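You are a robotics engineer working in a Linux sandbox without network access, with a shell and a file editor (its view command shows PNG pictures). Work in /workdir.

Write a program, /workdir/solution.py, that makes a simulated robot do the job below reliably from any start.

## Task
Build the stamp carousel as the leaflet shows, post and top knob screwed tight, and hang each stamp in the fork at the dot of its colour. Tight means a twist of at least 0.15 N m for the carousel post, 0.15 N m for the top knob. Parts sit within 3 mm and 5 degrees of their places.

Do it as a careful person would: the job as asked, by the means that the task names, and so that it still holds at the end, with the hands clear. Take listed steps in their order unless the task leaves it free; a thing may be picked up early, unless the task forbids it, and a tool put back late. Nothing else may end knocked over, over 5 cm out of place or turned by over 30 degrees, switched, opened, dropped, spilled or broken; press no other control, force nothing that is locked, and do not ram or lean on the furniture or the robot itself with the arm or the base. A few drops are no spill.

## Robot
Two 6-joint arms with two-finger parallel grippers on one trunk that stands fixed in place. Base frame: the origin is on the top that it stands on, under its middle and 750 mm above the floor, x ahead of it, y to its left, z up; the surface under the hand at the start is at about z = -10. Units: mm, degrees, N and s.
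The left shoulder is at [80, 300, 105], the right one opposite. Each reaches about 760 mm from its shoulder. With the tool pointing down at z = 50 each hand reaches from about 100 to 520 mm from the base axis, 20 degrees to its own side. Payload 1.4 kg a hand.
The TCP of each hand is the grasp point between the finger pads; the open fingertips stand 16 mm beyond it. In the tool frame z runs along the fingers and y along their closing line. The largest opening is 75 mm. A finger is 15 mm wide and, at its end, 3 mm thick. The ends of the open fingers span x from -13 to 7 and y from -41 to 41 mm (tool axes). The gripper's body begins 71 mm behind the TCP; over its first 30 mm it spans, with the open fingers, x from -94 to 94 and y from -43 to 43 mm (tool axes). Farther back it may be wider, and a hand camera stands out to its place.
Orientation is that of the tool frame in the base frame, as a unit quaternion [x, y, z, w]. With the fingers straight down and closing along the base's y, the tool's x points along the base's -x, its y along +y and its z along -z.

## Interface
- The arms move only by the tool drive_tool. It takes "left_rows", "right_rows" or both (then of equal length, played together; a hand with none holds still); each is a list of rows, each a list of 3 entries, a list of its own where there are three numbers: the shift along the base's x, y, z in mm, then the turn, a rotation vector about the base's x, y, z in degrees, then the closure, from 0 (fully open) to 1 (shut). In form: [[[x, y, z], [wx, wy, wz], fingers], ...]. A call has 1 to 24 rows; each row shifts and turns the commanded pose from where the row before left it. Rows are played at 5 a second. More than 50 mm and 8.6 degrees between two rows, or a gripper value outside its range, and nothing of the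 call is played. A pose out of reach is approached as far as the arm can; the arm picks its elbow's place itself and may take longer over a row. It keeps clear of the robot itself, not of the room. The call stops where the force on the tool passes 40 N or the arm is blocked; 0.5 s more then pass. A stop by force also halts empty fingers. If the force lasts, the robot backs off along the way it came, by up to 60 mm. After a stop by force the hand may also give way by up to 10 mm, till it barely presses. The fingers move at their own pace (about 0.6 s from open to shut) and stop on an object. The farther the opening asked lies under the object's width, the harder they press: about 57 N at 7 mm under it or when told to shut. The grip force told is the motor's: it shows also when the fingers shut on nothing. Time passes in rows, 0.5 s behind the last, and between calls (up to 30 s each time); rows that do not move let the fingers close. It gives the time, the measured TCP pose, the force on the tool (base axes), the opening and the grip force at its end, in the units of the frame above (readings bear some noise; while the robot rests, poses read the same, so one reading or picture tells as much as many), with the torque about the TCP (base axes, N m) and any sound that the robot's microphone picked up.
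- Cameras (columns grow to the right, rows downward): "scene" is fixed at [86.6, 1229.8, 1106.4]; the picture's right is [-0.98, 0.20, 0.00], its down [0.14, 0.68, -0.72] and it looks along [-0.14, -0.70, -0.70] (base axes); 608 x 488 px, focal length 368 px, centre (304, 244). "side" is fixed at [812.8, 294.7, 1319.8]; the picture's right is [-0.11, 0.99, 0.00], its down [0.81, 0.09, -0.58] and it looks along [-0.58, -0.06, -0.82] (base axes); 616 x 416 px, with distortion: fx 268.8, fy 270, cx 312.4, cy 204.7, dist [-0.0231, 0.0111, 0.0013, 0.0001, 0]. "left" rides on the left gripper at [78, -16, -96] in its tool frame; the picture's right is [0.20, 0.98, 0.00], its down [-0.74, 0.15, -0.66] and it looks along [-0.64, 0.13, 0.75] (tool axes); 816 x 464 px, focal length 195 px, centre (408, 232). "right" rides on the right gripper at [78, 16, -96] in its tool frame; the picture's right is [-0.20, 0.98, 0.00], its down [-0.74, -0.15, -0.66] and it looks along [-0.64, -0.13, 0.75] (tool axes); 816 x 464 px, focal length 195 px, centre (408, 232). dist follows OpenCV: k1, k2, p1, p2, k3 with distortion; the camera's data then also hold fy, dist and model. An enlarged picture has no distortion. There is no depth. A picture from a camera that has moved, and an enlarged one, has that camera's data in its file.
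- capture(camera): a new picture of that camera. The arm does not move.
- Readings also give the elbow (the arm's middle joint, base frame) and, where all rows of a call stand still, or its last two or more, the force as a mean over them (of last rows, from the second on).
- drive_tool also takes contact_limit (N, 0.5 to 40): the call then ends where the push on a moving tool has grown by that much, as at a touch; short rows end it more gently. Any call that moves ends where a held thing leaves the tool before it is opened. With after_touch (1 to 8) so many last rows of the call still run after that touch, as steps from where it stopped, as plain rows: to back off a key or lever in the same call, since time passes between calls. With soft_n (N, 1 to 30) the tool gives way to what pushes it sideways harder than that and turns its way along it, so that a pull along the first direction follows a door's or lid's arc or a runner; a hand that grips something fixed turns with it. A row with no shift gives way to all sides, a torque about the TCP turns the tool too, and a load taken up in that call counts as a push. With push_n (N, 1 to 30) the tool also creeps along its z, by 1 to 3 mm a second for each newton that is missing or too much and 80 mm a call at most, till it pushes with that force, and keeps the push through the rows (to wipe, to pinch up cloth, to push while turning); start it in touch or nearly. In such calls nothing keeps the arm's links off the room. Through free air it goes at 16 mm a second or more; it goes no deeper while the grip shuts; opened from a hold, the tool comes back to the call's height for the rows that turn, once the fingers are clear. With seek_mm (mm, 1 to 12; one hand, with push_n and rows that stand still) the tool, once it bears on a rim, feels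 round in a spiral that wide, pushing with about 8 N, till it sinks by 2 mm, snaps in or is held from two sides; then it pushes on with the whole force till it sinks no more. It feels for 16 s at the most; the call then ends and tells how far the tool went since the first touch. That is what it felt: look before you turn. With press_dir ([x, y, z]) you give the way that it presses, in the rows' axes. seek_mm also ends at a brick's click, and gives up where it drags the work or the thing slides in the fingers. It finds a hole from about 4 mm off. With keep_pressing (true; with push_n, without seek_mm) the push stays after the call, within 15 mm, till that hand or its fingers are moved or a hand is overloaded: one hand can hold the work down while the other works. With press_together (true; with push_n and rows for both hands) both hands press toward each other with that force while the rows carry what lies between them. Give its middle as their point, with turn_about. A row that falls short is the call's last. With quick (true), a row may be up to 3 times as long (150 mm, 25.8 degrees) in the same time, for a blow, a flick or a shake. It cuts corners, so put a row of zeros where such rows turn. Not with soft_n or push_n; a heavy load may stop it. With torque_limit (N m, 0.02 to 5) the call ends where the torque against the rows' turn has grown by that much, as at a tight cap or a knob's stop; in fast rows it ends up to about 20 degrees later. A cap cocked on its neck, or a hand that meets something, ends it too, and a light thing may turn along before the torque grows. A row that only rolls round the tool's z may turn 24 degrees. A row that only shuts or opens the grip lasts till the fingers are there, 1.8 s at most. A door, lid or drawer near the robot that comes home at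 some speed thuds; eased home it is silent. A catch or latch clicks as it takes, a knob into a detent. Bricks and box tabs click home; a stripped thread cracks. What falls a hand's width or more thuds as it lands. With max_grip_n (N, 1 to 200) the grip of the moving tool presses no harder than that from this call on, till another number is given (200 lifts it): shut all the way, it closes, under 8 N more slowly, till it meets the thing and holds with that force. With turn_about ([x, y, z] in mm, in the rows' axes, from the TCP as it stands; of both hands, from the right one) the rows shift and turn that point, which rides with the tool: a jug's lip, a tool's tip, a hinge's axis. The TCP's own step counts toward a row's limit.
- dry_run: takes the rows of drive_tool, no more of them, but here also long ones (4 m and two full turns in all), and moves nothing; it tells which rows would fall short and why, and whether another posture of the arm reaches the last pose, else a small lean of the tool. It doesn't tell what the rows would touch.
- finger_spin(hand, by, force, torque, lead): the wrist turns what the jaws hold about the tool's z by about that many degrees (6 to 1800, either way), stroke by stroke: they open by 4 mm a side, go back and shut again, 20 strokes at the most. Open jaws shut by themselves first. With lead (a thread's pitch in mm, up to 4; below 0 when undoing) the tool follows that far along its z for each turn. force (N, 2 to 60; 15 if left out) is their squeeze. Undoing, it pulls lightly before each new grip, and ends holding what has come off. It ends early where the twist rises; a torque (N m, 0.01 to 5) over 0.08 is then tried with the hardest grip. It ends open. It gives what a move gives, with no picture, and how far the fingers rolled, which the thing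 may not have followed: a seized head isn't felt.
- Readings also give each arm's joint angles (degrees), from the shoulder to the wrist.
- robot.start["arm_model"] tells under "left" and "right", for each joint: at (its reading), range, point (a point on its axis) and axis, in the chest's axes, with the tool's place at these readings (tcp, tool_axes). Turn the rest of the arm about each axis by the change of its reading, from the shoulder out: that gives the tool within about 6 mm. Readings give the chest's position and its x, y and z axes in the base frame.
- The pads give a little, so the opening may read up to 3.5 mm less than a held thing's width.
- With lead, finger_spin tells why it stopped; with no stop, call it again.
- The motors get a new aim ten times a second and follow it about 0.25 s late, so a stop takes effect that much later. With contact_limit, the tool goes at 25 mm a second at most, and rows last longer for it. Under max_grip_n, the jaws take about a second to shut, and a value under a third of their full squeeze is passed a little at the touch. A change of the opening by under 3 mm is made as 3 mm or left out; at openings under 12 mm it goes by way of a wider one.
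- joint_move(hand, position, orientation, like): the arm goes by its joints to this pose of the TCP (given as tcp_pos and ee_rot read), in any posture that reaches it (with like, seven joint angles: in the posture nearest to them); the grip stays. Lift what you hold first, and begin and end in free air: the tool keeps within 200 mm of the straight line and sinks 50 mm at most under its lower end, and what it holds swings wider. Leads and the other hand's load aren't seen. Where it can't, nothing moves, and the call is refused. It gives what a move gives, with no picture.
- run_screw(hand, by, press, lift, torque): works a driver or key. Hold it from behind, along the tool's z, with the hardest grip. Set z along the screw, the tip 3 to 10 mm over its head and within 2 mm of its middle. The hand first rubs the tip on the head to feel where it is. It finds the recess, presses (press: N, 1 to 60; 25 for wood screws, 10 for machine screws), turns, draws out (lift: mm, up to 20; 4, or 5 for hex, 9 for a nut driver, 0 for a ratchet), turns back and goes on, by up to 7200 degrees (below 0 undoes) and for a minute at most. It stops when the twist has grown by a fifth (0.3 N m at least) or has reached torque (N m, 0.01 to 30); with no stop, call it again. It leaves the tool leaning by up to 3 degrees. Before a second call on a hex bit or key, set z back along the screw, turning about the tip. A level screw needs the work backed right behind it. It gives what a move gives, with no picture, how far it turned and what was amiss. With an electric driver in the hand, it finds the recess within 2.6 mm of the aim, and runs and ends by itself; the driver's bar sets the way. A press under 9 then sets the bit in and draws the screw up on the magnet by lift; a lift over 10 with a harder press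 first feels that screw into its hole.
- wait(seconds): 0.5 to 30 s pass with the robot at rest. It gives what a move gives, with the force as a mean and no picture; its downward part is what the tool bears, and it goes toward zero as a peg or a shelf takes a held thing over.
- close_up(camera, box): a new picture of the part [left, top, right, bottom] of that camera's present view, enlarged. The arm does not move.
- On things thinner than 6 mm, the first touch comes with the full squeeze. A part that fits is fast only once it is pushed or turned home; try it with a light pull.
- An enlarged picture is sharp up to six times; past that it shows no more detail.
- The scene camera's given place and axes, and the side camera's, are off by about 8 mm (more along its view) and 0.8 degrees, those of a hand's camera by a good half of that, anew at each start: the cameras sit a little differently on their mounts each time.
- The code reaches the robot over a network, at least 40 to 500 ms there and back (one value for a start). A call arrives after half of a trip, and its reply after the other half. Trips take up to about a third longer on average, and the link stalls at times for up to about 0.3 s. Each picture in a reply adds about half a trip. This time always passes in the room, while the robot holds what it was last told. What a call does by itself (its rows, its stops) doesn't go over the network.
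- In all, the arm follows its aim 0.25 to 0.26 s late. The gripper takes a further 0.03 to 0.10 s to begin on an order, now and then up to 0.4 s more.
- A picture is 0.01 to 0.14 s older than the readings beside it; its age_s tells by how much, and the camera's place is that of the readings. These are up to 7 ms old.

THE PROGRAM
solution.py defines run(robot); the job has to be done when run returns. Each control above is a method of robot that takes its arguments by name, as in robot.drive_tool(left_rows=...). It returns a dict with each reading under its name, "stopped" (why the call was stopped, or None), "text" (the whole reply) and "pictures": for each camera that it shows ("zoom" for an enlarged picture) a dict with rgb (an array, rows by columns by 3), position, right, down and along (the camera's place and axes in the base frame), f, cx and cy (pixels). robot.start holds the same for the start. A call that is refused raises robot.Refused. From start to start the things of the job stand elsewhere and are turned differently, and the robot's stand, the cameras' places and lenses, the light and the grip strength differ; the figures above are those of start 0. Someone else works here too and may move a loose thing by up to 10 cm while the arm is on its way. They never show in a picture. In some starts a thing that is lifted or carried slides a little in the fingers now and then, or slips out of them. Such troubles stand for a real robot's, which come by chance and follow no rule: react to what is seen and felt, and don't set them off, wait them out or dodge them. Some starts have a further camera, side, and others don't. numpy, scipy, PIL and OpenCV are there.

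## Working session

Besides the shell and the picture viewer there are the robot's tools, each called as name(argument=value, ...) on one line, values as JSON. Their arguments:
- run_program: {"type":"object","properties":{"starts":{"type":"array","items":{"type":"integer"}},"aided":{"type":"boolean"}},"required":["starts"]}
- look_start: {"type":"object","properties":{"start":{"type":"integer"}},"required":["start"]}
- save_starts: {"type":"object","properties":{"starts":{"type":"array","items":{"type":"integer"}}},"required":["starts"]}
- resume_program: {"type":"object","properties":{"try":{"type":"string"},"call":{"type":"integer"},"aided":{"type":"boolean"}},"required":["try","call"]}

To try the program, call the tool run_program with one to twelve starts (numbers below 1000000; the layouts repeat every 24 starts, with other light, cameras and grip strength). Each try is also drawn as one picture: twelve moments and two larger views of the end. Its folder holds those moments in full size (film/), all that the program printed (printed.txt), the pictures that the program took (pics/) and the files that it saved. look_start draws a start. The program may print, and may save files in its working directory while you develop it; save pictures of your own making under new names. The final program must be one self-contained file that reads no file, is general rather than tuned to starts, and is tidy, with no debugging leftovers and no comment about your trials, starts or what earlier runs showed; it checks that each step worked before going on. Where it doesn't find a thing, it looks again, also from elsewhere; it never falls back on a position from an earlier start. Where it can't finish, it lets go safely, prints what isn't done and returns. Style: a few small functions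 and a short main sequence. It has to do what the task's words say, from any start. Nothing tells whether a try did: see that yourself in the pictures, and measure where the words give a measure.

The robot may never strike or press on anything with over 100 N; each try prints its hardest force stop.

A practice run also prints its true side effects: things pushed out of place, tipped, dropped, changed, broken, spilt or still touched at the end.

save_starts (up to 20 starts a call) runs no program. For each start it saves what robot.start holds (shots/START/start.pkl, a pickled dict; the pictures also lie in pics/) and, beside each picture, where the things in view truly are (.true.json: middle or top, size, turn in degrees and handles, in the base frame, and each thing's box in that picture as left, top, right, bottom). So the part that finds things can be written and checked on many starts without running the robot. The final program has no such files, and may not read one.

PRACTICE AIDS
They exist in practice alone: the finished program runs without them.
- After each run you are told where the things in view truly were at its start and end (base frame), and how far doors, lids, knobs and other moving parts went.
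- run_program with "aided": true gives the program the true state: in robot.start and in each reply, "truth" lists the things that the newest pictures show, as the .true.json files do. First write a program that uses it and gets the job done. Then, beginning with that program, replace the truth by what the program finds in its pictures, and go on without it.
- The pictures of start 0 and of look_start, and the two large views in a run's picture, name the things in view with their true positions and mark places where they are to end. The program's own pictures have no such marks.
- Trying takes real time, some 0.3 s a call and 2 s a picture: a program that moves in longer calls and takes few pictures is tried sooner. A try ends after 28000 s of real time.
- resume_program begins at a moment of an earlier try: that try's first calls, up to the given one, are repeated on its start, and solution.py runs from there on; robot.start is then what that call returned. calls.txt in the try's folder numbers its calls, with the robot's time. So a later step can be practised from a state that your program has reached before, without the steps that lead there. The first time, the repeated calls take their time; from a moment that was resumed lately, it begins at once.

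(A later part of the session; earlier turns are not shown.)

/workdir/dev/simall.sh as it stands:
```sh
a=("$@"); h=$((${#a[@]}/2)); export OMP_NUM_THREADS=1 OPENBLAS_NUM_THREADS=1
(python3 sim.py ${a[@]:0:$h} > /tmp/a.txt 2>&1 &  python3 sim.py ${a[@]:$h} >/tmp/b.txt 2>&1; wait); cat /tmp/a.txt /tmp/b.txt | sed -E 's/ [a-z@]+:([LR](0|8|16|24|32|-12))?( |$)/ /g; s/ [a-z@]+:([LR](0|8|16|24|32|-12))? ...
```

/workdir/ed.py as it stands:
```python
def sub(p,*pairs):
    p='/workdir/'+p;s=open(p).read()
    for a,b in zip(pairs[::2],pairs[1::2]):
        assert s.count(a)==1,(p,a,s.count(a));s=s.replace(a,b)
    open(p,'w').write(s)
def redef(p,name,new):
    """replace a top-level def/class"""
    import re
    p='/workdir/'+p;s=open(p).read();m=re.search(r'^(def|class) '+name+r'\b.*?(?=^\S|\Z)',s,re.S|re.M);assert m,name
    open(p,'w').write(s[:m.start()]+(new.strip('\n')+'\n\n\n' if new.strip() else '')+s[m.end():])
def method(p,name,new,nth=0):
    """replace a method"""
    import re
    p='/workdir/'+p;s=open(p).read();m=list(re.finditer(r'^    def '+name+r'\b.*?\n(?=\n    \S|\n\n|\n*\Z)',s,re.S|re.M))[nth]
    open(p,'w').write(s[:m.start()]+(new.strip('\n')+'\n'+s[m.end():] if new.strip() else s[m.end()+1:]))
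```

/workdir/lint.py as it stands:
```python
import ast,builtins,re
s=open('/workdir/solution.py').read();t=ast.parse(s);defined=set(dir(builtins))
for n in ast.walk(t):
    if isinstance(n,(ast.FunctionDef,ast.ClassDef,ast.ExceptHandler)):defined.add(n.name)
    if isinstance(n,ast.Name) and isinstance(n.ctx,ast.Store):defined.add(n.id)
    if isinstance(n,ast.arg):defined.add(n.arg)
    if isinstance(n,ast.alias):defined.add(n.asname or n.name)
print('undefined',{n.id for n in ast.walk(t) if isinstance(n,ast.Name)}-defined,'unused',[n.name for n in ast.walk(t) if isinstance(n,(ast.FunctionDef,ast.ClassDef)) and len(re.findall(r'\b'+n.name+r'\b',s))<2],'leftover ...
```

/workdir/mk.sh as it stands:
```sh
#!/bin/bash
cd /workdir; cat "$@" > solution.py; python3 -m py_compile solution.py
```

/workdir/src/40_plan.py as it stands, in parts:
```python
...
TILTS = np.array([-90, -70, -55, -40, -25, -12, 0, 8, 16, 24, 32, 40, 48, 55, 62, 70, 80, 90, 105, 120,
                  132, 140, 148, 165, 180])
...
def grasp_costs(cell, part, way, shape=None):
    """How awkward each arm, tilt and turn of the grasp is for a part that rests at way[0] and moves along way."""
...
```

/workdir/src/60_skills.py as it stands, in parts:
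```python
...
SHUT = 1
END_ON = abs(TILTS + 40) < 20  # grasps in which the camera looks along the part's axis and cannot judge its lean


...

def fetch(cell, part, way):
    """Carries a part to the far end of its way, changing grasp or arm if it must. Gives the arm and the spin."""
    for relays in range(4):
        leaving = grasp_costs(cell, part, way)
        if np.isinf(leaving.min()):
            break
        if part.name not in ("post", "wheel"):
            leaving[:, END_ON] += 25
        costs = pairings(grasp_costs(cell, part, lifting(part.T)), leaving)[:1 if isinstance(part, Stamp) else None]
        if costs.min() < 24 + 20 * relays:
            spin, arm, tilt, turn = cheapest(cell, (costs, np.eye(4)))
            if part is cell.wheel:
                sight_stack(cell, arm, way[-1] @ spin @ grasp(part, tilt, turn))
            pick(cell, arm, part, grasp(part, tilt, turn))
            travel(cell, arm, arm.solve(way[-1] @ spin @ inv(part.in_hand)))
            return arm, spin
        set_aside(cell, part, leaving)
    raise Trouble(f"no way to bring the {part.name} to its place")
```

```bash
cd /workdir; for r in 048_start342 050_start357 050_start363 050_start355 051_start351 036_start237 050_start360 051_start341 051_start345; do echo == $r; grep -B9 "stamp does not sit right \[" runs/$r/log.txt | grep -v TEXT | sed -E "s/^\[([0-9]+) [^]]*\]/\1/; s/([0-9])\.([] ])/\1\2/g; s/ +/ /g; s/\[ /[/g; s/ \]/]/g" | grep -v "rock\|TROUBLE" | cut -c1-150; done
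```

```text
== 048_start342
689 #177 measure_load white stamp 0.49 at [481.6 3.1 51.2] lean 0.5 moved [-1.1 0.2 0.4 -0.7 0.6 1.8] err [-2 -2 1] y0 t4
693 #178 refit_stack wheel 0.60 at [381.8 -21.2 81.7] lean 1.2 moved [0.2 -0.8 -0.3 -0.4 -0.5 -0.6] err [-1 -1 2] y-0 t1
695 #179 refit_stack wheel 0.62 at [381.1 -20.5 81.7] lean 0.5 moved [-0.6 0.7 -0.1 0.1 0.9 -0.2] err [-3 -1 2] y-0 t0
698 #180 refit_stack wheel 0.67 at [381.7 -20.3 81.7] lean 0.4 moved [0.6 0.3 0.1 0.3 -0.2 0.1] err [-2 -0 2] y-0 t0
699 #181 check_seat white stamp 0.54 at [451.1 -5.1 40.6] lean 0.5 moved [0 0 0 -0 0 -0] err [0 -1 -0] y-0 t0
699 seat white stamp False False score 0.50
== 050_start357
976 #204 refit_stack wheel 0.78 at [340.9 196.9 81.1] lean 0.1 moved [0.5 0.5 0.1 0.2 0 -2.8] err [1 2 3] y0 t0
978 #205 refit_stack wheel 0.76 at [340.9 196.8 81] lean 0.0 moved [-0 -0.1 -0.1 -0.1 -0.1 -1.9] err [1 1 2] y0 t0
980 #206 refit_stack wheel 0.76 at [340.6 196.3 81.3] lean 0.1 moved [-0.3 -0.5 0.3 0 0.1 -1.8] err [0 2 3] y-0 t0
983 #207 refit_stack wheel 0.60 at [340.3 195.7 81.9] lean 1.0 moved [-0.4 -0.5 0.5 1 -0.3 0.1] err [-0 1 2] y-0 t1
984 #208 check_seat green stamp 0.46 at [304.7 135.9 39.1] lean 1.1 moved [0 0 0 -0 -0 0] err [1 1 -1] y-0 t1
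984 seat green stamp True False score 0.83
--
2111 #473 refit_stack wheel 0.53 at [339.7 194.8 81.4] lean 0.4 moved [0.1 0.3 0.1 -0.1 0.3 2] err [0 0 3] y-0 t0
2113 #474 refit_stack wheel 0.50 at [339.8 195.3 81.4] lean 0.4 moved [0.1 0.5 0 -0 0 2.1] err [1 1 3] y-0 t0
2116 #475 refit_stack wheel 0.53 at [339.7 195.5 81.7] lean 0.4 moved [-0.1 0.2 0.3 -0 0.1 -0] err [0 1 3] y-0 t0
2117 #476 check_seat white stamp 0.45 at [398.6 228.5 39.8] lean 0.5 moved [0 0 0 0 0 -0] err [1 -1 -1] y0 t0
2117 seat white stamp False False score 0.58
== 050_start363
834 #156 refit_stack wheel 0.88 at [418.1 149.6 80] lean 0.5 moved [0.3 0.3 0.3 0 -0.1 0.6] err [-1 -0 0] y-0 t0
837 #157 refit_stack wheel 0.86 at [418.7 150.7 79.8] lean 0.3 moved [0.5 1.1 -0.2 0.1 0.2 0.8] err [-1 1 0] y-0 t0
839 #158 refit_stack wheel 0.85 at [418.8 150.2 80] lean 1.8 moved [0.1 -0.5 0.2 1.6 -0.9 0.5] err [-1 0 0] y-1 t2
842 #159 refit_stack wheel 0.66 at [419 150.3 79.7] lean 0.5 moved [0.2 0.1 -0.3 -1.8 0.7 -0.1] err [-1 0 0] y0 t0
843 #160 check_seat yellow stamp 0.52 at [390.5 90.9 38.2] lean 0.5 moved [0 0 0 -0 -0 0] err [-0 1 -3] y-0 t0
843 seat yellow stamp True False score 0.75
--
2217 #482 refit_stack wheel 0.59 at [417.1 149.5 80.6] lean 0.9 moved [0.9 0.1 0.5 0.5 0.6 -0.4] err [-1 -0 1] y0 t1
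2219 #483 refit_stack wheel 0.62 at [416.1 149.3 80.7] lean 0.7 moved [-1 -0.2 0 -0.2 -0.2 0.9] err [-2 -1 1] y0 t0
2221 #484 refit_stack wheel 0.63 at [416.5 149.1 80.4] lean 1.2 moved [0.4 -0.3 -0.2 0.3 0.5 0.5] err [-3 -1 1] y-0 t1
2224 #485 refit_stack wheel 0.58 at [416.6 149.3 80.8] lean 0.5 moved [0.1 0.2 0.3 -0.4 -0.8 4.9] err [-4 -1 1] y-0 t0
2225 #486 check_seat white stamp 0.45 at [479.7 124.2 39] lean 0.5 moved [0 0 0 -0 0 -0] err [-3 -2 -3] y-0 t0
2225 seat white stamp False False score 0.52
--
2349 #525 refit_stack wheel 0.43 at [418.5 149.8 79.8] lean 0.1 moved [0.3 -1.1 -0 -0 -0.2 0.2] err [-1 -0 0] y1 t0
2352 #526 refit_stack wheel 0.42 at [417.6 150.3 80.2] lean 0.1 moved [-0.9 0.5 0.4 0 0.1 0] err [-2 0 1] y-0 t0
2354 #527 refit_stack wheel 0.41 at [418.4 151.4 80] lean 0.2 moved [0.8 1.1 -0.2 0 0.1 0.2] err [-1 1 0] y1 t0
2357 #528 refit_stack wheel 0.47 at [417.5 151 80] lean 0.1 moved [-0.9 -0.4 0 -0.1 -0.1 -0.9] err [-2 1 0] y0 t0
2358 #529 check_seat purple stamp 0.37 at [448 89 38.6] lean 0.1 moved [0 0 0 -0 -0 0] err [1 1 -3] y-0 t0
2358 seat purple stamp False False score 0.57
== 050_start355
2353 #440 refit_stack wheel 0.87 at [253.6 -122.9 81.6] lean 0.2 moved [0.2 0.3 0.1 0 0.2 -0.3] err [0 1 2] y-0 t0
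2354 #441 measure_load white stamp 0.52 at [329.2 -193.9 49.1] lean 2.0 moved [1.8 0.2 0 -0.6 -2 -0] err [1 1 0] y5 t2
2357 #442 refit_stack wheel 0.63 at [253.2 -122.7 81.6] lean 0.2 moved [-0.4 0.2 -0 -0 -0 -0.1] err [-0 1 2] y-1 t0
2360 #443 refit_stack wheel 0.60 at [253.2 -122.9 82] lean 0.7 moved [-0 -0.3 0.4 0.2 0.4 0.6] err [-0 1 2] y0 t1
2363 #444 refit_stack wheel 0.65 at [253.3 -122.6 81.8] lean 0.2 moved [0.1 0.3 -0.1 -0 -0.7 0.1] err [-0 1 2] y0 t0
2364 #445 check_seat white stamp 0.44 at [303.9 -169.1 40.3] lean 0.2 moved [0 0 0 0 0 -0] err [1 1 -1] y0 t0
2364 seat white stamp False False score 0.53
== 051_start351
1174 #277 refit_stack wheel 0.72 at [354.8 141 82.1] lean 3.0 moved [-0.8 -0 -0.1 0.2 0.6 -0.1] err [-2 1 3] y-0 t3
1175 #278 measure_load black stamp 0.54 at [423 219.4 53.2] lean 5.7 moved [1.4 -1.4 0.4 -1 -1.8 0.9] err [1 0 -1] y0 t3
1178 #279 refit_stack wheel 0.65 at [355 140.5 81.9] lean 3.1 moved [0.3 -0.5 -0.2 0.1 -0.1 1.2] err [-1 0 2] y0 t3
1181 #280 refit_stack wheel 0.60 at [355.2 140.4 81.6] lean 3.2 moved [0.2 -0.1 -0.3 -0.1 -0.1 -0.9] err [-1 0 2] y0 t4
1184 #281 refit_stack wheel 0.57 at [354.9 141.3 82.1] lean 3.2 moved [-0.3 0.9 0.5 -0.5 0.3 0] err [-2 1 2] y0 t4
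1185 #282 check_seat black stamp 0.53 at [401 191.5 40.7] lean 3.3 moved [0 0 0 0 0 0] err [1 1 -1] y0 t4
1185 seat black stamp True False score 0.86
== 036_start237
533 #130 refit_stack wheel 0.51 at [374 147.2 81.7] lean 1.8 moved [0 0.6 -0.4 -0.1 0.1 -0.1] err [-0 -1 3] y1 t2
534 #131 measure_load red stamp 0.51 at [351.8 244.4 49.2] lean 2.0 moved [0.3 -1.5 -0.5 -0.4 0.3 -0.8] err [2 -5 -2] y-3 t3
537 #132 refit_stack wheel 0.56 at [373.7 147.8 81.6] lean 2.8 moved [-0.3 0.6 -0.1 0.4 -1 1] err [-1 -1 2] y0 t3
540 #133 refit_stack wheel 0.52 at [374.7 147.8 81.5] lean 3.4 moved [1 0 -0.1 -0.2 -0.6 1.8] err [0 -1 2] y-1 t4
543 #134 refit_stack wheel 0.52 at [374.8 149.1 82.4] lean 3.4 moved [0.1 1.4 0.9 -0.4 -0 0.2] err [0 1 3] y-1 t4
544 #135 check_seat red stamp 0.56 at [356.7 216.9 39.7] lean 3.5 moved [0 0 0 0 0 0] err [1 -2 -0] y-0 t4
544 seat red stamp True False score 0.91
== 050_start360
1390 #291 refit_stack wheel 0.51 at [287.7 226.8 81.3] lean 3.0 moved [0.4 0.4 0.1 0.2 -0.1 0.3] err [0 -3 2] y0 t3
1391 #292 measure_load red stamp 0.60 at [237.1 315.1 49.8] lean 2.3 moved [-0.3 -0.5 -0.4 -0.3 0.4 -0.2] err [1 -3 -0] y-0 t3
1394 #293 refit_stack wheel 0.50 at [289 227.5 81.1] lean 3.7 moved [1.3 0.7 -0.3 0.5 -0.5 2.3] err [2 -3 1] y1 t4
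1397 #294 refit_stack wheel 0.51 at [288.7 227.5 81] lean 3.6 moved [-0.3 0.1 -0.1 -0.4 -0.2 0.2] err [1 -3 1] y-0 t4
1400 #295 refit_stack wheel 0.52 at [288.5 228.4 80.5] lean 3.2 moved [-0.3 0.9 -0.5 -0.4 0.2 0] err [1 -2 1] y-0 t4
1401 #296 check_seat red stamp 0.59 at [256.4 283.9 38.5] lean 3.3 moved [0 0 0 0 0 -0] err [3 -4 -3] y-0 t4
1401 seat red stamp True False score 0.97
== 051_start341
1694 #367 refit_stack wheel 0.45 at [330.2 -22.3 81.4] lean 0.0 moved [0.3 -0 -0.2 -0.1 -0.1 0.1] err [-2 -1 3] y-1 t0
1695 #368 measure_load purple stamp 0.56 at [297.2 -118.4 49.9] lean 1.0 moved [0.5 0.1 0 -1 0 -0.6] err [1 5 -1] y-1 t1
1698 #369 refit_stack wheel 0.42 at [330.6 -23.1 81.7] lean 0.1 moved [0.4 -0.7 0.4 0.1 -0 -0.7] err [-2 -2 3] y-2 t0
1701 #370 refit_stack wheel 0.44 at [330.4 -23.4 81.6] lean 0.2 moved [-0.1 -0.3 -0.1 0.1 -0 -0.2] err [-1 -1 3] y-1 t0
1704 #371 refit_stack wheel 0.42 at [331.1 -23.7 81.8] lean 0.1 moved [0.7 -0.3 0.2 -0.1 0 0.1] err [-0 -1 3] y-1 t0
1705 #372 check_seat purple stamp 0.58 at [309.2 -90.7 40.5] lean 0.1 moved [0 0 0 -0 0 0] err [1 1 -0] y-0 t0
1705 seat purple stamp True False score 0.77
== 051_start345
1282 #286 refit_stack wheel 0.58 at [373.7 236.9 81.3] lean 3.3 moved [0.3 -0.4 0.1 -0 -0 0.1] err [0 -0 2] y1 t3
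1283 #287 measure_load red stamp 0.57 at [408.6 332.9 48.4] lean 3.3 moved [-0 -0.7 -0.1 -0 0 0.3] err [2 -3 -3] y0 t2
1286 #288 refit_stack wheel 0.66 at [373.5 237.8 81.8] lean 3.5 moved [-0.1 1 0.5 0.4 -0.4 1.8] err [-0 1 2] y0 t3
1289 #289 refit_stack wheel 0.65 at [373.8 237.6 81.4] lean 3.8 moved [0.3 -0.3 -0.3 -0.4 -0.1 0] err [0 0 2] y0 t4
1292 #290 refit_stack wheel 0.61 at [373.7 238.3 81.9] lean 3.7 moved [-0.1 0.8 0.4 -0.7 0.5 -0.3] err [0 0 2] y0 t3
1293 #291 check_seat red stamp 0.53 at [398.9 302.1 39.1] lean 3.8 moved [0 0 0 0 0 -0] err [1 -0 -1] y0 t3
1293 seat red stamp True False score 0.79
```

```bash
cd /workdir; cat > /tmp/e.py <<'EOF'
from ed import *
sub('src/60_skills.py','''END_ON = abs(TILTS + 40) < 20  # grasps in which the camera looks along the part's axis and cannot judge its lean
''','','''def fetch(cell, part, way):''','''def poor_sight(part):
    """Costs of the tilts at which the camera sees a small part end on, or the fork for a stamp edge on."""
    end_on = 25 * (abs(TILTS + 40) < 20) * (part.name not in ("post", "wheel"))
    return (end_on + isinstance(part, Stamp) * (TILTS - 27).clip(0))[:, None]


def fetch(cell, part, way):''','''        leaving = grasp_costs(cell, part, way)
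''','''        leaving = grasp_costs(cell, part, way) + poor_sight(part)
''','''        if part.name not in ("post", "wheel"):
            leaving[:, END_ON] += 25
''','','''        if costs.min() < 24 + 20 * relays:''','''        if costs.min() < leaving.min() + 20 * (1 + relays):''')
EOF
PYTHONPATH=/workdir python3 /tmp/e.py; cd dev; bash simall.sh 0 1 2 3 4 5 6 7 8 9 11 12 13 14 15 16 17 18 19 20 21 22 29 47 | grep -v tightened
```

```text
0  pos:(bluL0)(posL105)L-55L0 kno:L16L0 yel:(blaL8)L8 gre:(greL-90)(greL55)L8 12s
1  pos:(bluR8)R-55R8 kno:R40R16 yel:(whiR8)R8 6s
2  pos:(posL-70)R62R24 spa:R40 kno:R48R24 yel:(whiR8)R8 whi:(whiR0)R24 pur:(purR70)R48 15s
3  pos:L32L16 kno:L16L24 gre:(bluL8)L24 pur:(purL24)L16 5s
4  pos:(blaR8)R24R8 kno:R16R8 4s
5  pos:(bluR8)(blaR8)R24R0 kno:R32R16 yel:(whiR8)R8 7s
6  pos:L16R24 kno:L24R40 ora:(oraR0)L16 9s
7  pos:L24L0 kno:L16L16 yel:(blaL8)L8 4s
8  pos:L16L0 kno:L16L0 yel:(whiL8)L8 gre:(bluL8)L8 6s
9  pos:(bluL8)(whiL8)(posL120)L62L8 whe:L40 kno:L24L24 6s
11  pos:(posL-90)L-55L8 kno:L16L24 gre:(bluL8)L16 6s
12  pos:(whiL-70)L24L16 kno:L16L24 gre:(bluL8)L16 whi:(whiL48)L-12 12s
13  pos:(blaL8)(posL80)L55L16 kno:L16L24 ora:(oraL0)L16 whi:(whiL-55)L24 9s
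14  pos:(blaL8)L-55L8 kno:L16L24 gre:(bluL8)L16 whi:(whiL16)L16 6s
15  pos:L-55L8 kno:L16L16 gre:(blaL8)L8 13s
16  pos:(blaL8)L24L8 kno:L16L24 4s
17  pos:(posL105)L62L0 kno:L16L16 8s
18  pos:(blaL8)L24L16 kno:L16L24 gre:(greL32)L16 ora:(oraL-40)L16 6s
19  pos:R16R0 kno:R48R0 yel:(bluR8)R0 ora:(oraR-70)(oraR48)R8 9s
20  pos:(blaL-25)L16L0 kno:L16L0 whi:(whiL24)L8 pur:(purL-90)(purL-40)L8 10s
21  pos:(bluL8)L32L8 kno:L32L24 red:(redL105)L48 6s
22  pos:(blaL8)L32L24 kno:L16L24 gre:(bluL8)(greL-55)L8 11s
29  pos:(bluR8)(blaR8)R16R0 kno:R32R0 yel:(whiR8)(yelR-12)R8 14s
47  pos:(blaR8)L24R8 spa:R40 kno:R16R16 ora:(oraR80)R48 8s
```

```bash
cd /workdir; sed -i 's/return (end_on + isinstance(part, Stamp) \* (TILTS - 27).clip(0))\[:, None\]/return (end_on + 2 * (TILTS - 28).clip(0) * isinstance(part, Stamp))[:, None]/' src/60_skills.py; cd dev; bash simall.sh 0 2 12 13 19 21 47 20 25 31 32 36 37 42 43 49 52 53 | grep -v tightened
```

```text
0  pos:(bluL0)(posL105)L-55L0 kno:L16L0 yel:(blaL8)L8 gre:(greL-90)(greL55)L8 12s
2  pos:(posL-70)R62R24 spa:R40 kno:R48R24 yel:(whiR8)R8 whi:(whiR0)R24 pur:(purR70)(purR48)R16 18s
12  pos:(whiL-70)L24L16 kno:L16L24 gre:(bluL8)L16 whi:(whiL48)L-12 12s
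13  pos:(blaL8)(posL80)L55L16 kno:L16L24 ora:(oraL0)L16 whi:(whiL-55)L24 9s
19  pos:R16R0 kno:R48R0 yel:(bluR8)R0 ora:(oraR-70)(oraR48)R8 10s
21  pos:(bluL8)L32L8 kno:L32L24 red:(redL105)(redL48)L8 7s
47  pos:(blaR8)L24R8 spa:R40 kno:R16R16 ora:(oraR80)(oraR48)R16 12s
20  pos:(blaL-25)L16L0 kno:L16L0 whi:(whiL24)L8 pur:(purL-90)(purL-40)L8 10s
25  pos:(bluR8)L55R8 kno:R40R16 yel:(whiR8)R8 6s
31  pos:L24L8 kno:L16L16 yel:(blaL8)L8 4s
32  pos:L16L0 kno:L16L0 3s
36  pos:(whiL-55)L24L8 kno:L16L24 gre:(bluL8)L16 15s
37  pos:(blaL8)(posL80)L55L16 kno:L16L24 whi:(whiL-90)(whiL-40)L16 13s
42  pos:(blaL8)L24L8 kno:L16L24 ora:(oraL-40)L16 4s
43  pos:R16R0 kno:R48R0 yel:(bluR8)R0 ora:(oraR-70)(oraR48)R8 10s
49  pos:(bluR8)L55R8 kno:R40R16 yel:(whiR8)R8 6s
52  pos:(blaR8)R24R8 spa:(spaL-12)R24 kno:R16R8 7s
53  pos:(bluR8)(blaR8)R24R8 kno:R32R16 yel:(whiR8)R8 8s
```

```bash
cd /workdir; ./mk.sh src/*.py; python3 lint.py; awk 'length>120' solution.py; wc -l solution.py; cp -r src src_bak52; cp solution.py solution_052_clean.py
```

```text
undefined set() unused ['run'] leftovers []
1945 solution.py
```

run_program(starts=[365,366,367,368,369,371,372,373,374,375,376,377])

```text
start 365: the program ran to its end; ended at 2508 s after 986 calls; force stops 0; side effects: none; picture: runs/052_start365/film.png
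truly, at the start (base frame, mm): carousel foot middle [233.0, -124.0, 13.0], turned -91.0 degrees; brass collar middle [175.0, -30.0, 5.0], turned -122.0 degrees; red urgent stamp middle [277.0, -377.0, 37.0], turned -87.0 degrees; blue copy stamp middle [172.0, -230.0, 29.0], turned -114.0 degrees; green paid stamp middle [349.0, -406.0, 37.0], turned 67.0 degrees; yellow draft stamp middle [154.0, -307.0, 37.0], turned -87.0 degrees; white sent stamp middle [312.0, -226.0, 29.0], turned -66.0 degrees; orange void stamp middle [49.0, -448.0, 29.0], turned -152.0 degrees; black checked stamp middle [233.0, -230.0, 29.0], turned 22.0 degrees; stamp wheel middle [260.0, 134.0, 17.0], turned -87.0 degrees; nylon spacer middle [113.0, 118.0, 12.0], turned -30.0 degrees; carousel post middle [351.0, 29.0, 58.0], turned -87.0 degrees; top knob middle [136.0, 172.0, 20.0], turned 74.0 degrees; stamp board middle [245.0, -341.0, 3.0], turned -87.0 degrees; carousel leaflet middle [513.0, -110.0, 132.0], turned -89.0 degrees; carousel parts board middle [235.0, 114.0, 9.0], turned -87.0 degrees
truly, at the end (base frame, mm): carousel foot middle [232.0, -126.0, 13.0], turned -94.0 degrees; red urgent stamp middle [167.0, -101.0, 70.0], turned -109.0 degrees; blue copy stamp middle [171.0, -154.0, 70.0], turned -66.0 degrees; green paid stamp middle [209.0, -188.0, 70.0], turned -20.0 degrees; yellow draft stamp middle [261.0, -186.0, 70.0], turned 26.0 degrees; purple filed stamp middle [296.0, -149.0, 70.0], turned 69.0 degrees; white sent stamp middle [294.0, -98.0, 70.0], turned 115.0 degrees; orange void stamp middle [256.0, -62.0, 70.0], turned 160.0 degrees; black checked stamp middle [205.0, -64.0, 70.0], turned -155.0 degrees; stamp wheel middle [233.0, -125.0,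 88.0], turned -110.0 degrees; nylon spacer middle [233.0, -126.0, 102.0], turned -77.0 degrees; carousel post middle [232.0, -126.0, 66.0], turned -90.0 degrees; top knob middle [232.0, -126.0, 120.0], turned -23.0 degrees; stamp board middle [245.0, -340.0, 3.0], turned -87.0 degrees; carousel parts board middle [235.0, 114.0, 9.0], turned -88.0 degrees; carousel leaflet middle [513.0, -110.0, 132.0], turned -89.0 degrees
truly, parts that move: brown postal box front bottom flap turns from 90 (shut) to 0 (open) degrees: 0 at the start, 0 to 0 on the way, 0 at the end
The post is tightened with 0.28 N m.
The knob is tightened with 0.40 N m.
Setback with the yellow stamp: out of reach
Setback with the green stamp: no grasp within reach
Setback with the orange stamp: the orange stamp is not where it was
The carousel is built and all stamps hang.

start 366: the program ran to its end; ended at 2023 s after 729 calls; force stops 0; side effects: none; picture: runs/052_start366/film.png
truly, at the start (base frame, mm): carousel foot middle [381.0, -17.0, 6.0], turned 46.0 degrees; brass collar middle [431.0, 128.0, 3.0], turned 5.0 degrees; red urgent stamp middle [351.0, -245.0, 30.0], turned -94.0 degrees; blue copy stamp middle [297.0, -164.0, 30.0], turned -94.0 degrees; green paid stamp middle [429.0, -240.0, 30.0], turned 102.0 degrees; yellow draft stamp middle [237.0, -160.0, 30.0], turned -94.0 degrees; purple filed stamp middle [301.0, -277.0, 30.0], turned -173.0 degrees; white sent stamp middle [439.0, -182.0, 30.0], turned 97.0 degrees; orange void stamp middle [145.0, -213.0, 22.0], turned 6.0 degrees; black checked stamp middle [344.0, -172.0, 30.0], turned 120.0 degrees; stamp wheel middle [407.0, 271.0, 10.0], turned -97.0 degrees; carousel post middle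 [479.0, 154.0, 51.0], turned -97.0 degrees; top knob middle [161.0, 383.0, 5.0], turned -51.0 degrees; carousel parts board middle [379.0, 256.0, 2.0], turned -97.0 degrees; stamp board middle [324.0, -204.0, -4.0], turned -94.0 degrees; carousel leaflet middle [625.0, -48.0, 125.0], turned -95.0 degrees
truly, at the end (base frame, mm): carousel foot middle [381.0, -17.0, 6.0], turned 46.0 degrees; brass collar middle [381.0, -17.0, 66.0], turned 27.0 degrees; red urgent stamp middle [326.0, 24.0, 63.0], turned -128.0 degrees; blue copy stamp middle [314.0, -26.0, 63.0], turned -81.0 degrees; green paid stamp middle [340.0, -71.0, 63.0], turned -37.0 degrees; yellow draft stamp middle [391.0, -83.0, 63.0], turned 9.0 degrees; purple filed stamp middle [434.0, -57.0, 63.0], turned 52.0 degrees; white sent stamp middle [447.0, -7.0, 63.0], turned 99.0 degrees; orange void stamp middle [421.0, 37.0, 63.0], turned 143.0 degrees; black checked stamp middle [371.0, 50.0, 63.0], turned -172.0 degrees; stamp wheel middle [380.0, -16.0, 81.0], turned -126.0 degrees; nylon spacer middle [381.0, -17.0, 95.0], turned -177.0 degrees; carousel post middle [381.0, -17.0, 59.0], turned -128.0 degrees; top knob middle [381.0, -17.0, 113.0], turned -55.0 degrees; carousel parts board middle [378.0, 256.0, 2.0], turned -97.0 degrees; stamp board middle [324.0, -204.0, -4.0], turned -94.0 degrees
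The post is tightened with 0.28 N m.
The knob is tightened with 0.39 N m.
The carousel is built and all stamps hang.

start 367: the program ran to its end; ended at 1742 s after 633 calls; force stops 0; side effects: none; picture: runs/052_start367/film.png
truly, at the start (base frame, mm): carousel foot middle [370.0, 164.0, 10.0], turned 63.0 degrees; brass collar middle [445.0, 259.0, 10.0], turned -120.0 degrees; red urgent stamp middle [179.0, -6.0, 34.0], turned -139.0 degrees; blue copy stamp middle [196.0, 89.0, 34.0], turned -139.0 degrees; green paid stamp middle [230.0, -58.0, 34.0], turned -175.0 degrees; yellow draft stamp middle [157.0, 134.0, 34.0], turned -139.0 degrees; purple filed stamp middle [151.0, 33.0, 34.0], turned -54.0 degrees; white sent stamp middle [273.0, -26.0, 34.0], turned -25.0 degrees; orange void stamp middle [55.0, 89.0, 34.0], turned 176.0 degrees; black checked stamp middle [302.0, 61.0, 26.0], turned 124.0 degrees; stamp wheel middle [573.0, 310.0, 14.0], turned -136.0 degrees; nylon spacer middle [471.0, 500.0, 1.0], turned 70.0 degrees; carousel post middle [556.0, 173.0, 55.0], turned -136.0 degrees; top knob middle [532.0, 480.0, 17.0], turned 32.0 degrees; carousel parts board middle [542.0, 316.0, 6.0], turned -136.0 degrees; carousel leaflet middle [537.0, -37.0, 129.0], turned -139.0 degrees
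truly, at the end (base frame, mm): carousel foot middle [370.0, 164.0, 10.0], turned 63.0 degrees; brass collar middle [370.0, 164.0, 70.0], turned -145.0 degrees; red urgent stamp middle [335.0, 224.0, 68.0], turned -151.0 degrees; blue copy stamp middle [304.0, 182.0, 68.0], turned -105.0 degrees; green paid stamp middle [311.0, 131.0, 68.0], turned -60.0 degrees; yellow draft stamp middle [352.0, 99.0, 68.0], turned -15.0 degrees; purple filed stamp middle [403.0, 106.0, 68.0], turned 30.0 degrees; white sent stamp middle [435.0, 147.0, 68.0], turned 76.0 degrees; orange void stamp middle [428.0, 198.0, 68.0], turned 118.0 degrees; black checked stamp middle [387.0, 229.0, 68.0], turned 165.0 degrees; stamp wheel middle [370.0, 164.0, 85.0], turned -150.0 degrees; nylon spacer middle [370.0, 164.0, 99.0], turned 24.0 degrees; carousel post middle [370.0, 164.0, 63.0], turned -135.0 degrees; top knob middle [370.0, 164.0, 118.0], turned 1.0 degrees; carousel parts board middle [542.0, 315.0, 6.0], turned -136.0 degrees; carousel leaflet middle [537.0, -37.0, 129.0], turned -139.0 degrees
The post is tightened with 0.29 N m.
The knob is tightened with 0.61 N m.
The carousel is built and all stamps hang.

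start 368: the program ran to its end; ended at 1737 s after 634 calls; force stops 0; side effects: none; picture: runs/052_start368/film.png
truly, at the start (base frame, mm): carousel foot middle [319.0, 211.0, 11.0], turned 168.0 degrees; brass collar middle [357.0, 369.0, 10.0], turned -133.0 degrees; red urgent stamp middle [154.0, -22.0, 35.0], turned -48.0 degrees; blue copy stamp middle [202.0, 151.0, 27.0], turned 128.0 degrees; green paid stamp middle [213.0, -60.0, 35.0], turned -133.0 degrees; yellow draft stamp middle [132.0, 118.0, 35.0], turned -133.0 degrees; purple filed stamp middle [125.0, 22.0, 35.0], turned -133.0 degrees; white sent stamp middle [297.0, 66.0, 27.0], turned -89.0 degrees; orange void stamp middle [-21.0, 129.0, 27.0], turned -21.0 degrees; black checked stamp middle [197.0, 11.0, 35.0], turned 63.0 degrees; stamp wheel middle [520.0, 353.0, 14.0], turned -133.0 degrees; nylon spacer middle [439.0, 479.0, 9.0], turned 13.0 degrees; carousel post middle [510.0, 215.0, 55.0], turned -133.0 degrees; top knob middle [397.0, 525.0, 9.0], turned -160.0 degrees; carousel parts board middle [488.0, 357.0, 6.0], turned -133.0 degrees; carousel leaflet middle [514.0, -16.0, 129.0], turned -130.0 degrees
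truly, at the end (base frame, mm): carousel foot middle [318.0, 211.0, 11.0], turned 166.0 degrees; brass collar middle [318.0, 211.0, 70.0], turned 179.0 degrees; red urgent stamp middle [291.0, 271.0, 68.0], turned -157.0 degrees; blue copy stamp middle [255.0, 235.0, 68.0], turned -110.0 degrees; green paid stamp middle [256.0, 183.0, 68.0], turned -66.0 degrees; yellow draft stamp middle [294.0, 148.0, 68.0], turned -21.0 degrees; purple filed stamp middle [347.0, 149.0, 68.0], turned 24.0 degrees; white sent stamp middle [381.0, 186.0, 68.0], turned 70.0 degrees; orange void stamp middle [380.0, 238.0, 68.0], turned 114.0 degrees; black checked stamp middle [342.0, 273.0, 68.0], turned 158.0 degrees; stamp wheel middle [318.0, 210.0, 85.0], turned -156.0 degrees; nylon spacer middle [318.0, 210.0, 100.0], turned -46.0 degrees; carousel post middle [318.0, 211.0, 64.0], turned -135.0 degrees; top knob middle [318.0, 211.0, 118.0], turned 145.0 degrees; carousel parts board middle [488.0, 357.0, 6.0], turned -133.0 degrees; carousel leaflet middle [514.0, -16.0, 129.0], turned -130.0 degrees
The post is tightened with 0.28 N m.
The knob is tightened with 0.67 N m.
The carousel is built and all stamps hang.

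start 369: the program ran to its end; ended at 2117 s after 690 calls; force stops 0; side effects: none; picture: runs/052_start369/film.png
truly, at the start (base frame, mm): carousel foot middle [393.0, 160.0, 4.0], turned -148.0 degrees; brass collar middle [506.0, 178.0, -4.0], turned 87.0 degrees; red urgent stamp middle [204.0, -50.0, 28.0], turned 143.0 degrees; blue copy stamp middle [301.0, 112.0, 20.0], turned 152.0 degrees; green paid stamp middle [271.0, -105.0, 28.0], turned 58.0 degrees; yellow draft stamp middle [222.0, 97.0, 28.0], turned -141.0 degrees; purple filed stamp middle [183.0, 12.0, 28.0], turned 26.0 degrees; white sent stamp middle [337.0, 61.0, 20.0], turned 120.0 degrees; orange void stamp middle [54.0, 145.0, 20.0], turned 4.0 degrees; black checked stamp middle [250.0, 38.0, 28.0], turned -176.0 degrees; stamp wheel middle [653.0, 278.0, 8.0], turned -138.0 degrees; nylon spacer middle [548.0, 497.0, -5.0], turned 13.0 degrees; carousel post middle [574.0, 121.0, -1.0], turned 48.0 degrees; top knob middle [596.0, 417.0, 11.0], turned -136.0 degrees; carousel parts board middle [622.0, 285.0, 0.0], turned -138.0 degrees; brown postal box front bottom flap middle [401.0, 332.0, -163.0], turned to 0.0 degrees (shut 90.0, open 0.0)
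truly, at the end (base frame, mm): carousel foot middle [393.0, 161.0, 4.0], turned -150.0 degrees; brass collar middle [393.0, 161.0, 64.0], turned 83.0 degrees; red urgent stamp middle [355.0, 216.0, 61.0], turned -145.0 degrees; blue copy stamp middle [325.0, 173.0, 61.0], turned -99.0 degrees; green paid stamp middle [337.0, 122.0, 61.0], turned -55.0 degrees; yellow draft stamp middle [381.0, 95.0, 61.0], turned -10.0 degrees; purple filed stamp middle [432.0, 106.0, 61.0], turned 34.0 degrees; white sent stamp middle [459.0, 150.0, 61.0], turned 81.0 degrees; orange void stamp middle [448.0, 199.0, 61.0], turned 125.0 degrees; black checked stamp middle [405.0, 227.0, 61.0], turned 170.0 degrees; stamp wheel middle [393.0, 161.0, 79.0], turned -145.0 degrees; nylon spacer middle [392.0, 161.0, 93.0], turned -11.0 degrees; carousel post middle [393.0, 161.0, 57.0], turned 131.0 degrees; top knob middle [393.0, 161.0, 111.0], turned -167.0 degrees; stamp board middle [250.0, 4.0, -6.0], turned -141.0 degrees; carousel leaflet middle [596.0, -87.0, 123.0], turned -141.0 degrees
truly, parts that move: brown postal box front bottom flap turns from 90 (shut) to 0 (open) degrees: 0 at the start, 0 to 0 on the way, 0 at the end; brown postal box back bottom flap turns from 90 (shut) to 0 (open) degrees: 0 at the start, 0 to 0 on the way, 0 at the end
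The post is tightened with 0.26 N m.
The knob is tightened with 0.63 N m.
The carousel is built and all stamps hang.

start 371: the program ran to its end; ended at 1840 s after 668 calls; force stops 0; side effects: none; picture: runs/052_start371/film.png
truly, at the start (base frame, mm): carousel foot middle [369.0, 111.0, 9.0], turned 88.0 degrees; brass collar middle [515.0, 137.0, 8.0], turned 25.0 degrees; red urgent stamp middle [161.0, -73.0, 33.0], turned 130.0 degrees; blue copy stamp middle [221.0, 51.0, 33.0], turned 107.0 degrees; green paid stamp middle [216.0, -103.0, 33.0], turned -141.0 degrees; yellow draft stamp middle [163.0, 85.0, 33.0], turned -141.0 degrees; purple filed stamp middle [120.0, -29.0, 33.0], turned 94.0 degrees; white sent stamp middle [256.0, -63.0, 33.0], turned -14.0 degrees; orange void stamp middle [31.0, 127.0, 25.0], turned -17.0 degrees; black checked stamp middle [238.0, -9.0, 33.0], turned -141.0 degrees; stamp wheel middle [581.0, 258.0, 12.0], turned -141.0 degrees; nylon spacer middle [499.0, 491.0, 0.0], turned 52.0 degrees; carousel post middle [566.0, 53.0, 4.0], turned 130.0 degrees; top knob middle [498.0, 376.0, 15.0], turned 102.0 degrees; carousel parts board middle [551.0, 267.0, 4.0], turned -141.0 degrees; carousel leaflet middle [546.0, -98.0, 127.0], turned -142.0 degrees
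truly, at the end (base frame, mm): carousel foot middle [369.0, 113.0, 9.0], turned 85.0 degrees; brass collar middle [369.0, 113.0, 68.0], turned 9.0 degrees; red urgent stamp middle [353.0, 179.0, 66.0], turned -167.0 degrees; blue copy stamp middle [310.0, 149.0, 66.0], turned -122.0 degrees; green paid stamp middle [303.0, 98.0, 66.0], turned -77.0 degrees; yellow draft stamp middle [333.0, 56.0, 66.0], turned -32.0 degrees; purple filed stamp middle [384.0, 48.0, 66.0], turned 14.0 degrees; white sent stamp middle [426.0, 78.0, 66.0], turned 59.0 degrees; orange void stamp middle [435.0, 130.0, 66.0], turned 103.0 degrees; black checked stamp middle [404.0, 171.0, 66.0], turned 149.0 degrees; stamp wheel middle [369.0, 114.0, 83.0], turned -167.0 degrees; nylon spacer middle [369.0, 113.0, 98.0], turned -11.0 degrees; carousel post middle [369.0, 113.0, 62.0], turned -44.0 degrees; top knob middle [369.0, 113.0, 116.0], turned 53.0 degrees; carousel parts board middle [551.0, 267.0, 4.0], turned -141.0 degrees; carousel leaflet middle [546.0, -99.0, 127.0], turned -142.0 degrees
The post is tightened with 0.27 N m.
The knob is tightened with 0.46 N m.
The carousel is built and all stamps hang.

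start 372: the program ran to its end; ended at 1849 s after 645 calls; force stops 0; side effects: none; picture: runs/052_start372/film.png
truly, at the start (base frame, mm): carousel foot middle [373.0, 113.0, 6.0], turned -59.0 degrees; brass collar middle [418.0, 327.0, 5.0], turned -147.0 degrees; red urgent stamp middle [174.0, -28.0, 30.0], turned -141.0 degrees; blue copy stamp middle [224.0, 86.0, 30.0], turned 26.0 degrees; green paid stamp middle [212.0, -74.0, 30.0], turned -141.0 degrees; yellow draft stamp middle [157.0, 113.0, 30.0], turned -141.0 degrees; purple filed stamp middle [136.0, 18.0, 30.0], turned -141.0 degrees; white sent stamp middle [338.0, 14.0, 3.0], turned 144.0 degrees; orange void stamp middle [-4.0, 96.0, 22.0], turned 158.0 degrees; black checked stamp middle [210.0, 15.0, 30.0], turned 53.0 degrees; stamp wheel middle [572.0, 270.0, 9.0], turned -147.0 degrees; nylon spacer middle [498.0, 380.0, 5.0], turned -147.0 degrees; carousel post middle [528.0, 139.0, 51.0], turned -147.0 degrees; top knob middle [449.0, 462.0, 4.0], turned 171.0 degrees; carousel parts board middle [542.0, 282.0, 1.0], turned -147.0 degrees; carousel leaflet middle [539.0, -63.0, 125.0], turned -141.0 degrees
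truly, at the end (base frame, mm): carousel foot middle [373.0, 115.0, 6.0], turned -61.0 degrees; brass collar middle [373.0, 115.0, 66.0], turned -179.0 degrees; red urgent stamp middle [373.0, 184.0, 63.0], turned 180.0 degrees; blue copy stamp middle [325.0, 162.0, 63.0], turned -133.0 degrees; green paid stamp middle [304.0, 114.0, 63.0], turned -89.0 degrees; yellow draft stamp middle [326.0, 67.0, 63.0], turned -43.0 degrees; purple filed stamp middle [372.0, 47.0, 63.0], turned -1.0 degrees; white sent stamp middle [420.0, 68.0, 63.0], turned 45.0 degrees; orange void stamp middle [440.0, 116.0, 63.0], turned 91.0 degrees; black checked stamp middle [420.0, 163.0, 63.0], turned 136.0 degrees; stamp wheel middle [373.0, 115.0, 81.0], turned -180.0 degrees; nylon spacer middle [373.0, 115.0, 95.0], turned -180.0 degrees; carousel post middle [373.0, 115.0, 59.0], turned -165.0 degrees; top knob middle [373.0, 115.0, 113.0], turned 122.0 degrees; carousel parts board middle [542.0, 282.0, 1.0], turned -147.0 degrees; carousel leaflet middle [539.0, -63.0, 125.0], turned -141.0 degrees
The post is tightened with 0.26 N m.
The knob is tightened with 0.55 N m.
The carousel is built and all stamps hang.

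start 373: the program ran to its end; ended at 2124 s after 759 calls; force stops 0; side effects: none; picture: runs/052_start373/film.png
truly, at the start (base frame, mm): carousel foot middle [400.0, 151.0, 10.0], turned -143.0 degrees; brass collar middle [503.0, 214.0, 9.0], turned 38.0 degrees; red urgent stamp middle [211.0, -51.0, 34.0], turned -138.0 degrees; blue copy stamp middle [227.0, 44.0, 34.0], turned -138.0 degrees; green paid stamp middle [233.0, -127.0, 34.0], turned 119.0 degrees; yellow draft stamp middle [272.0, 116.0, 26.0], turned 123.0 degrees; purple filed stamp middle [171.0, -7.0, 34.0], turned -138.0 degrees; white sent stamp middle [369.0, -5.0, 7.0], turned -71.0 degrees; orange void stamp middle [130.0, 38.0, 34.0], turned -138.0 degrees; black checked stamp middle [309.0, 70.0, 26.0], turned -155.0 degrees; stamp wheel middle [595.0, 285.0, 13.0], turned -138.0 degrees; nylon spacer middle [481.0, 363.0, 9.0], turned -138.0 degrees; carousel post middle [547.0, 114.0, 8.0], turned 20.0 degrees; top knob middle [465.0, 448.0, 8.0], turned -134.0 degrees; carousel parts board middle [564.0, 293.0, 5.0], turned -138.0 degrees; stamp board middle [219.0, -4.0, 0.0], turned -138.0 degrees
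truly, at the end (base frame, mm): carousel foot middle [400.0, 153.0, 10.0], turned -145.0 degrees; brass collar middle [400.0, 153.0, 70.0], turned 22.0 degrees; red urgent stamp middle [385.0, 219.0, 67.0], turned -169.0 degrees; blue copy stamp middle [342.0, 189.0, 67.0], turned -122.0 degrees; green paid stamp middle [333.0, 137.0, 67.0], turned -77.0 degrees; yellow draft stamp middle [363.0, 96.0, 67.0], turned -34.0 degrees; purple filed stamp middle [415.0, 87.0, 67.0], turned 12.0 degrees; white sent stamp middle [457.0, 117.0, 67.0], turned 57.0 degrees; orange void stamp middle [466.0, 167.0, 67.0], turned 102.0 degrees; black checked stamp middle [437.0, 209.0, 67.0], turned 147.0 degrees; stamp wheel middle [400.0, 153.0, 85.0], turned -168.0 degrees; nylon spacer middle [400.0, 153.0, 99.0], turned 170.0 degrees; carousel post middle [400.0, 153.0, 63.0], turned -173.0 degrees; top knob middle [400.0, 153.0, 117.0], turned 175.0 degrees; stamp board middle [219.0, -4.0, 0.0], turned -138.0 degrees; carousel parts board middle [564.0, 292.0, 5.0], turned -138.0 degrees
truly, parts that move: desktop drawer slides from 0 (shut) to 200 (open) mm: 200 at the start, 200 to 200 on the way, 200 at the end
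The post is tightened with 0.27 N m.
The knob is tightened with 0.45 N m.
The carousel is built and all stamps hang.

start 374: the program ran to its end; ended at 2657 s after 1048 calls; force stops 0; side effects: none; picture: runs/052_start374/film.png
truly, at the start (base frame, mm): carousel foot middle [352.0, 97.0, 13.0], turned -43.0 degrees; brass collar middle [493.0, 240.0, 12.0], turned -44.0 degrees; red urgent stamp middle [214.0, -61.0, 37.0], turned 61.0 degrees; blue copy stamp middle [240.0, 22.0, 37.0], turned -180.0 degrees; green paid stamp middle [275.0, -97.0, 37.0], turned -133.0 degrees; yellow draft stamp middle [195.0, 82.0, 37.0], turned -133.0 degrees; purple filed stamp middle [176.0, -28.0, 37.0], turned 81.0 degrees; white sent stamp middle [419.0, -12.0, 29.0], turned -122.0 degrees; orange void stamp middle [73.0, 98.0, 29.0], turned 104.0 degrees; black checked stamp middle [297.0, -6.0, 37.0], turned 92.0 degrees; stamp wheel middle [585.0, 313.0, 16.0], turned -133.0 degrees; nylon spacer middle [482.0, 516.0, 3.0], turned -87.0 degrees; carousel post middle [550.0, 92.0, 7.0], turned -89.0 degrees; top knob middle [520.0, 472.0, 19.0], turned 114.0 degrees; carousel parts board middle [553.0, 318.0, 8.0], turned -133.0 degrees; stamp board middle [235.0, -8.0, 3.0], turned -133.0 degrees
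truly, at the end (base frame, mm): carousel foot middle [352.0, 98.0, 13.0], turned -44.0 degrees; red urgent stamp middle [367.0, 164.0, 70.0], turned -175.0 degrees; blue copy stamp middle [316.0, 156.0, 70.0], turned -148.0 degrees; green paid stamp middle [286.0, 113.0, 70.0], turned -103.0 degrees; yellow draft stamp middle [294.0, 64.0, 70.0], turned -58.0 degrees; purple filed stamp middle [336.0, 33.0, 70.0], turned -13.0 degrees; white sent stamp middle [387.0, 41.0, 70.0], turned 31.0 degrees; orange void stamp middle [417.0, 84.0, 70.0], turned 77.0 degrees; black checked stamp middle [409.0, 134.0, 70.0], turned 121.0 degrees; stamp wheel middle [352.0, 98.0, 87.0], turned 167.0 degrees; nylon spacer middle [352.0, 98.0, 102.0], turned -160.0 degrees; top knob middle [352.0, 98.0, 120.0], turned 53.0 degrees; stamp board middle [235.0, -8.0, 3.0], turned -133.0 degrees; carousel parts board middle [553.0, 318.0, 8.0], turned -133.0 degrees; carousel leaflet middle [592.0, -54.0, 131.0], turned -134.0 degrees; network board middle [386.0, -274.0, -257.0], turned -140.0 degrees
truly, parts that move: desktop drawer slides from 0 (shut) to 200 (open) mm: 200 at the start, 200 to 200 on the way, 200 at the end
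Setback with the post: missed the post
Setback with the post: stopped in row 8 (left hand): the held thing left the tool; the commanded pose is now the measured one
The post is tightened with 0.39 N m.
Setback with the collar: the collar is not where it was
The knob is tightened with 0.58 N m.
Setback with the green stamp: the green stamp does not sit right
Setback with the white stamp: stopped in row 14 (left hand): the held thing left the tool; the commanded pose is now the measured one
The carousel is built and all stamps hang.

start 375: the program ran to its end; ended at 1791 s after 674 calls; force stops 0; side effects: none; picture: runs/052_start375/film.png
truly, at the start (base frame, mm): carousel foot middle [350.0, 141.0, 13.0], turned -53.0 degrees; brass collar middle [351.0, 288.0, 5.0], turned -83.0 degrees; red urgent stamp middle [155.0, -11.0, 37.0], turned 33.0 degrees; blue copy stamp middle [174.0, 127.0, 37.0], turned -155.0 degrees; green paid stamp middle [195.0, -37.0, 37.0], turned -139.0 degrees; yellow draft stamp middle [135.0, 149.0, 37.0], turned -139.0 degrees; purple filed stamp middle [124.0, 47.0, 37.0], turned -69.0 degrees; white sent stamp middle [252.0, 12.0, 37.0], turned -139.0 degrees; orange void stamp middle [5.0, 139.0, 29.0], turned 179.0 degrees; black checked stamp middle [246.0, 75.0, 37.0], turned 116.0 degrees; stamp wheel middle [567.0, 346.0, 17.0], turned -132.0 degrees; nylon spacer middle [513.0, 498.0, 12.0], turned -19.0 degrees; carousel post middle [501.0, 180.0, 11.0], turned -179.0 degrees; top knob middle [476.0, 459.0, 20.0], turned -92.0 degrees; carousel parts board middle [536.0, 350.0, 9.0], turned -132.0 degrees; carousel leaflet middle [513.0, -27.0, 132.0], turned -139.0 degrees
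truly, at the end (base frame, mm): carousel foot middle [350.0, 141.0, 13.0], turned -53.0 degrees; brass collar middle [350.0, 141.0, 73.0], turned -117.0 degrees; red urgent stamp middle [344.0, 208.0, 71.0], turned -175.0 degrees; blue copy stamp middle [299.0, 185.0, 71.0], turned -134.0 degrees; green paid stamp middle [282.0, 135.0, 71.0], turned -85.0 degrees; yellow draft stamp middle [306.0, 90.0, 71.0], turned -40.0 degrees; purple filed stamp middle [356.0, 74.0, 71.0], turned 5.0 degrees; white sent stamp middle [402.0, 97.0, 71.0], turned 49.0 degrees; orange void stamp middle [417.0, 147.0, 71.0], turned 95.0 degrees; black checked stamp middle [393.0, 192.0, 71.0], turned 140.0 degrees; stamp wheel middle [350.0, 141.0, 88.0], turned -175.0 degrees; nylon spacer middle [350.0, 141.0, 102.0], turned -88.0 degrees; carousel post middle [350.0, 141.0, 66.0], turned 128.0 degrees; top knob middle [350.0, 141.0, 121.0], turned -144.0 degrees; carousel parts board middle [536.0, 350.0, 9.0], turned -132.0 degrees; carousel leaflet middle [513.0, -27.0, 132.0], turned -139.0 degrees
The post is tightened with 0.23 N m.
The knob is tightened with 0.61 N m.
The carousel is built and all stamps hang.

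start 376: the simulator could not run this start; take another

start 377: the program ran to its end; ended at 1673 s after 603 calls; force stops 0; side effects: none; picture: runs/052_start377/film.png
truly, at the start (base frame, mm): carousel foot middle [328.0, 163.0, 11.0], turned 36.0 degrees; brass collar middle [515.0, 188.0, 11.0], turned 63.0 degrees; red urgent stamp middle [211.0, -55.0, 35.0], turned -137.0 degrees; blue copy stamp middle [208.0, 28.0, 35.0], turned 38.0 degrees; green paid stamp middle [252.0, -99.0, 35.0], turned -137.0 degrees; yellow draft stamp middle [185.0, 85.0, 35.0], turned -137.0 degrees; purple filed stamp middle [151.0, -9.0, 35.0], turned 150.0 degrees; white sent stamp middle [339.0, 12.0, 27.0], turned -122.0 degrees; orange void stamp middle [107.0, 28.0, 35.0], turned 143.0 degrees; black checked stamp middle [289.0, -37.0, 35.0], turned 82.0 degrees; stamp wheel middle [586.0, 298.0, 15.0], turned -136.0 degrees; carousel post middle [528.0, 106.0, 6.0], turned 54.0 degrees; top knob middle [479.0, 532.0, 10.0], turned 132.0 degrees; carousel parts board middle [555.0, 304.0, 7.0], turned -136.0 degrees; stamp board middle [219.0, -7.0, 1.0], turned -137.0 degrees; carousel leaflet middle [581.0, -53.0, 130.0], turned -138.0 degrees
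truly, at the end (base frame, mm): carousel foot middle [328.0, 163.0, 11.0], turned 36.0 degrees; brass collar middle [329.0, 163.0, 71.0], turned 42.0 degrees; red urgent stamp middle [309.0, 229.0, 68.0], turned -163.0 degrees; blue copy stamp middle [269.0, 195.0, 68.0], turned -118.0 degrees; green paid stamp middle [264.0, 144.0, 68.0], turned -73.0 degrees; yellow draft stamp middle [296.0, 104.0, 68.0], turned -28.0 degrees; purple filed stamp middle [348.0, 99.0, 68.0], turned 16.0 degrees; white sent stamp middle [388.0, 130.0, 68.0], turned 61.0 degrees; orange void stamp middle [392.0, 183.0, 68.0], turned 106.0 degrees; black checked stamp middle [360.0, 223.0, 68.0], turned 152.0 degrees; stamp wheel middle [328.0, 163.0, 86.0], turned -163.0 degrees; nylon spacer middle [328.0, 163.0, 100.0], turned 173.0 degrees; carousel post middle [328.0, 163.0, 64.0], turned -154.0 degrees; top knob middle [328.0, 163.0, 118.0], turned 70.0 degrees; carousel parts board middle [555.0, 304.0, 7.0], turned -136.0 degrees; stamp board middle [219.0, -7.0, 1.0], turned -137.0 degrees
The post is tightened with 0.34 N m.
The knob is tightened with 0.54 N m.
The carousel is built and all stamps hang.
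```

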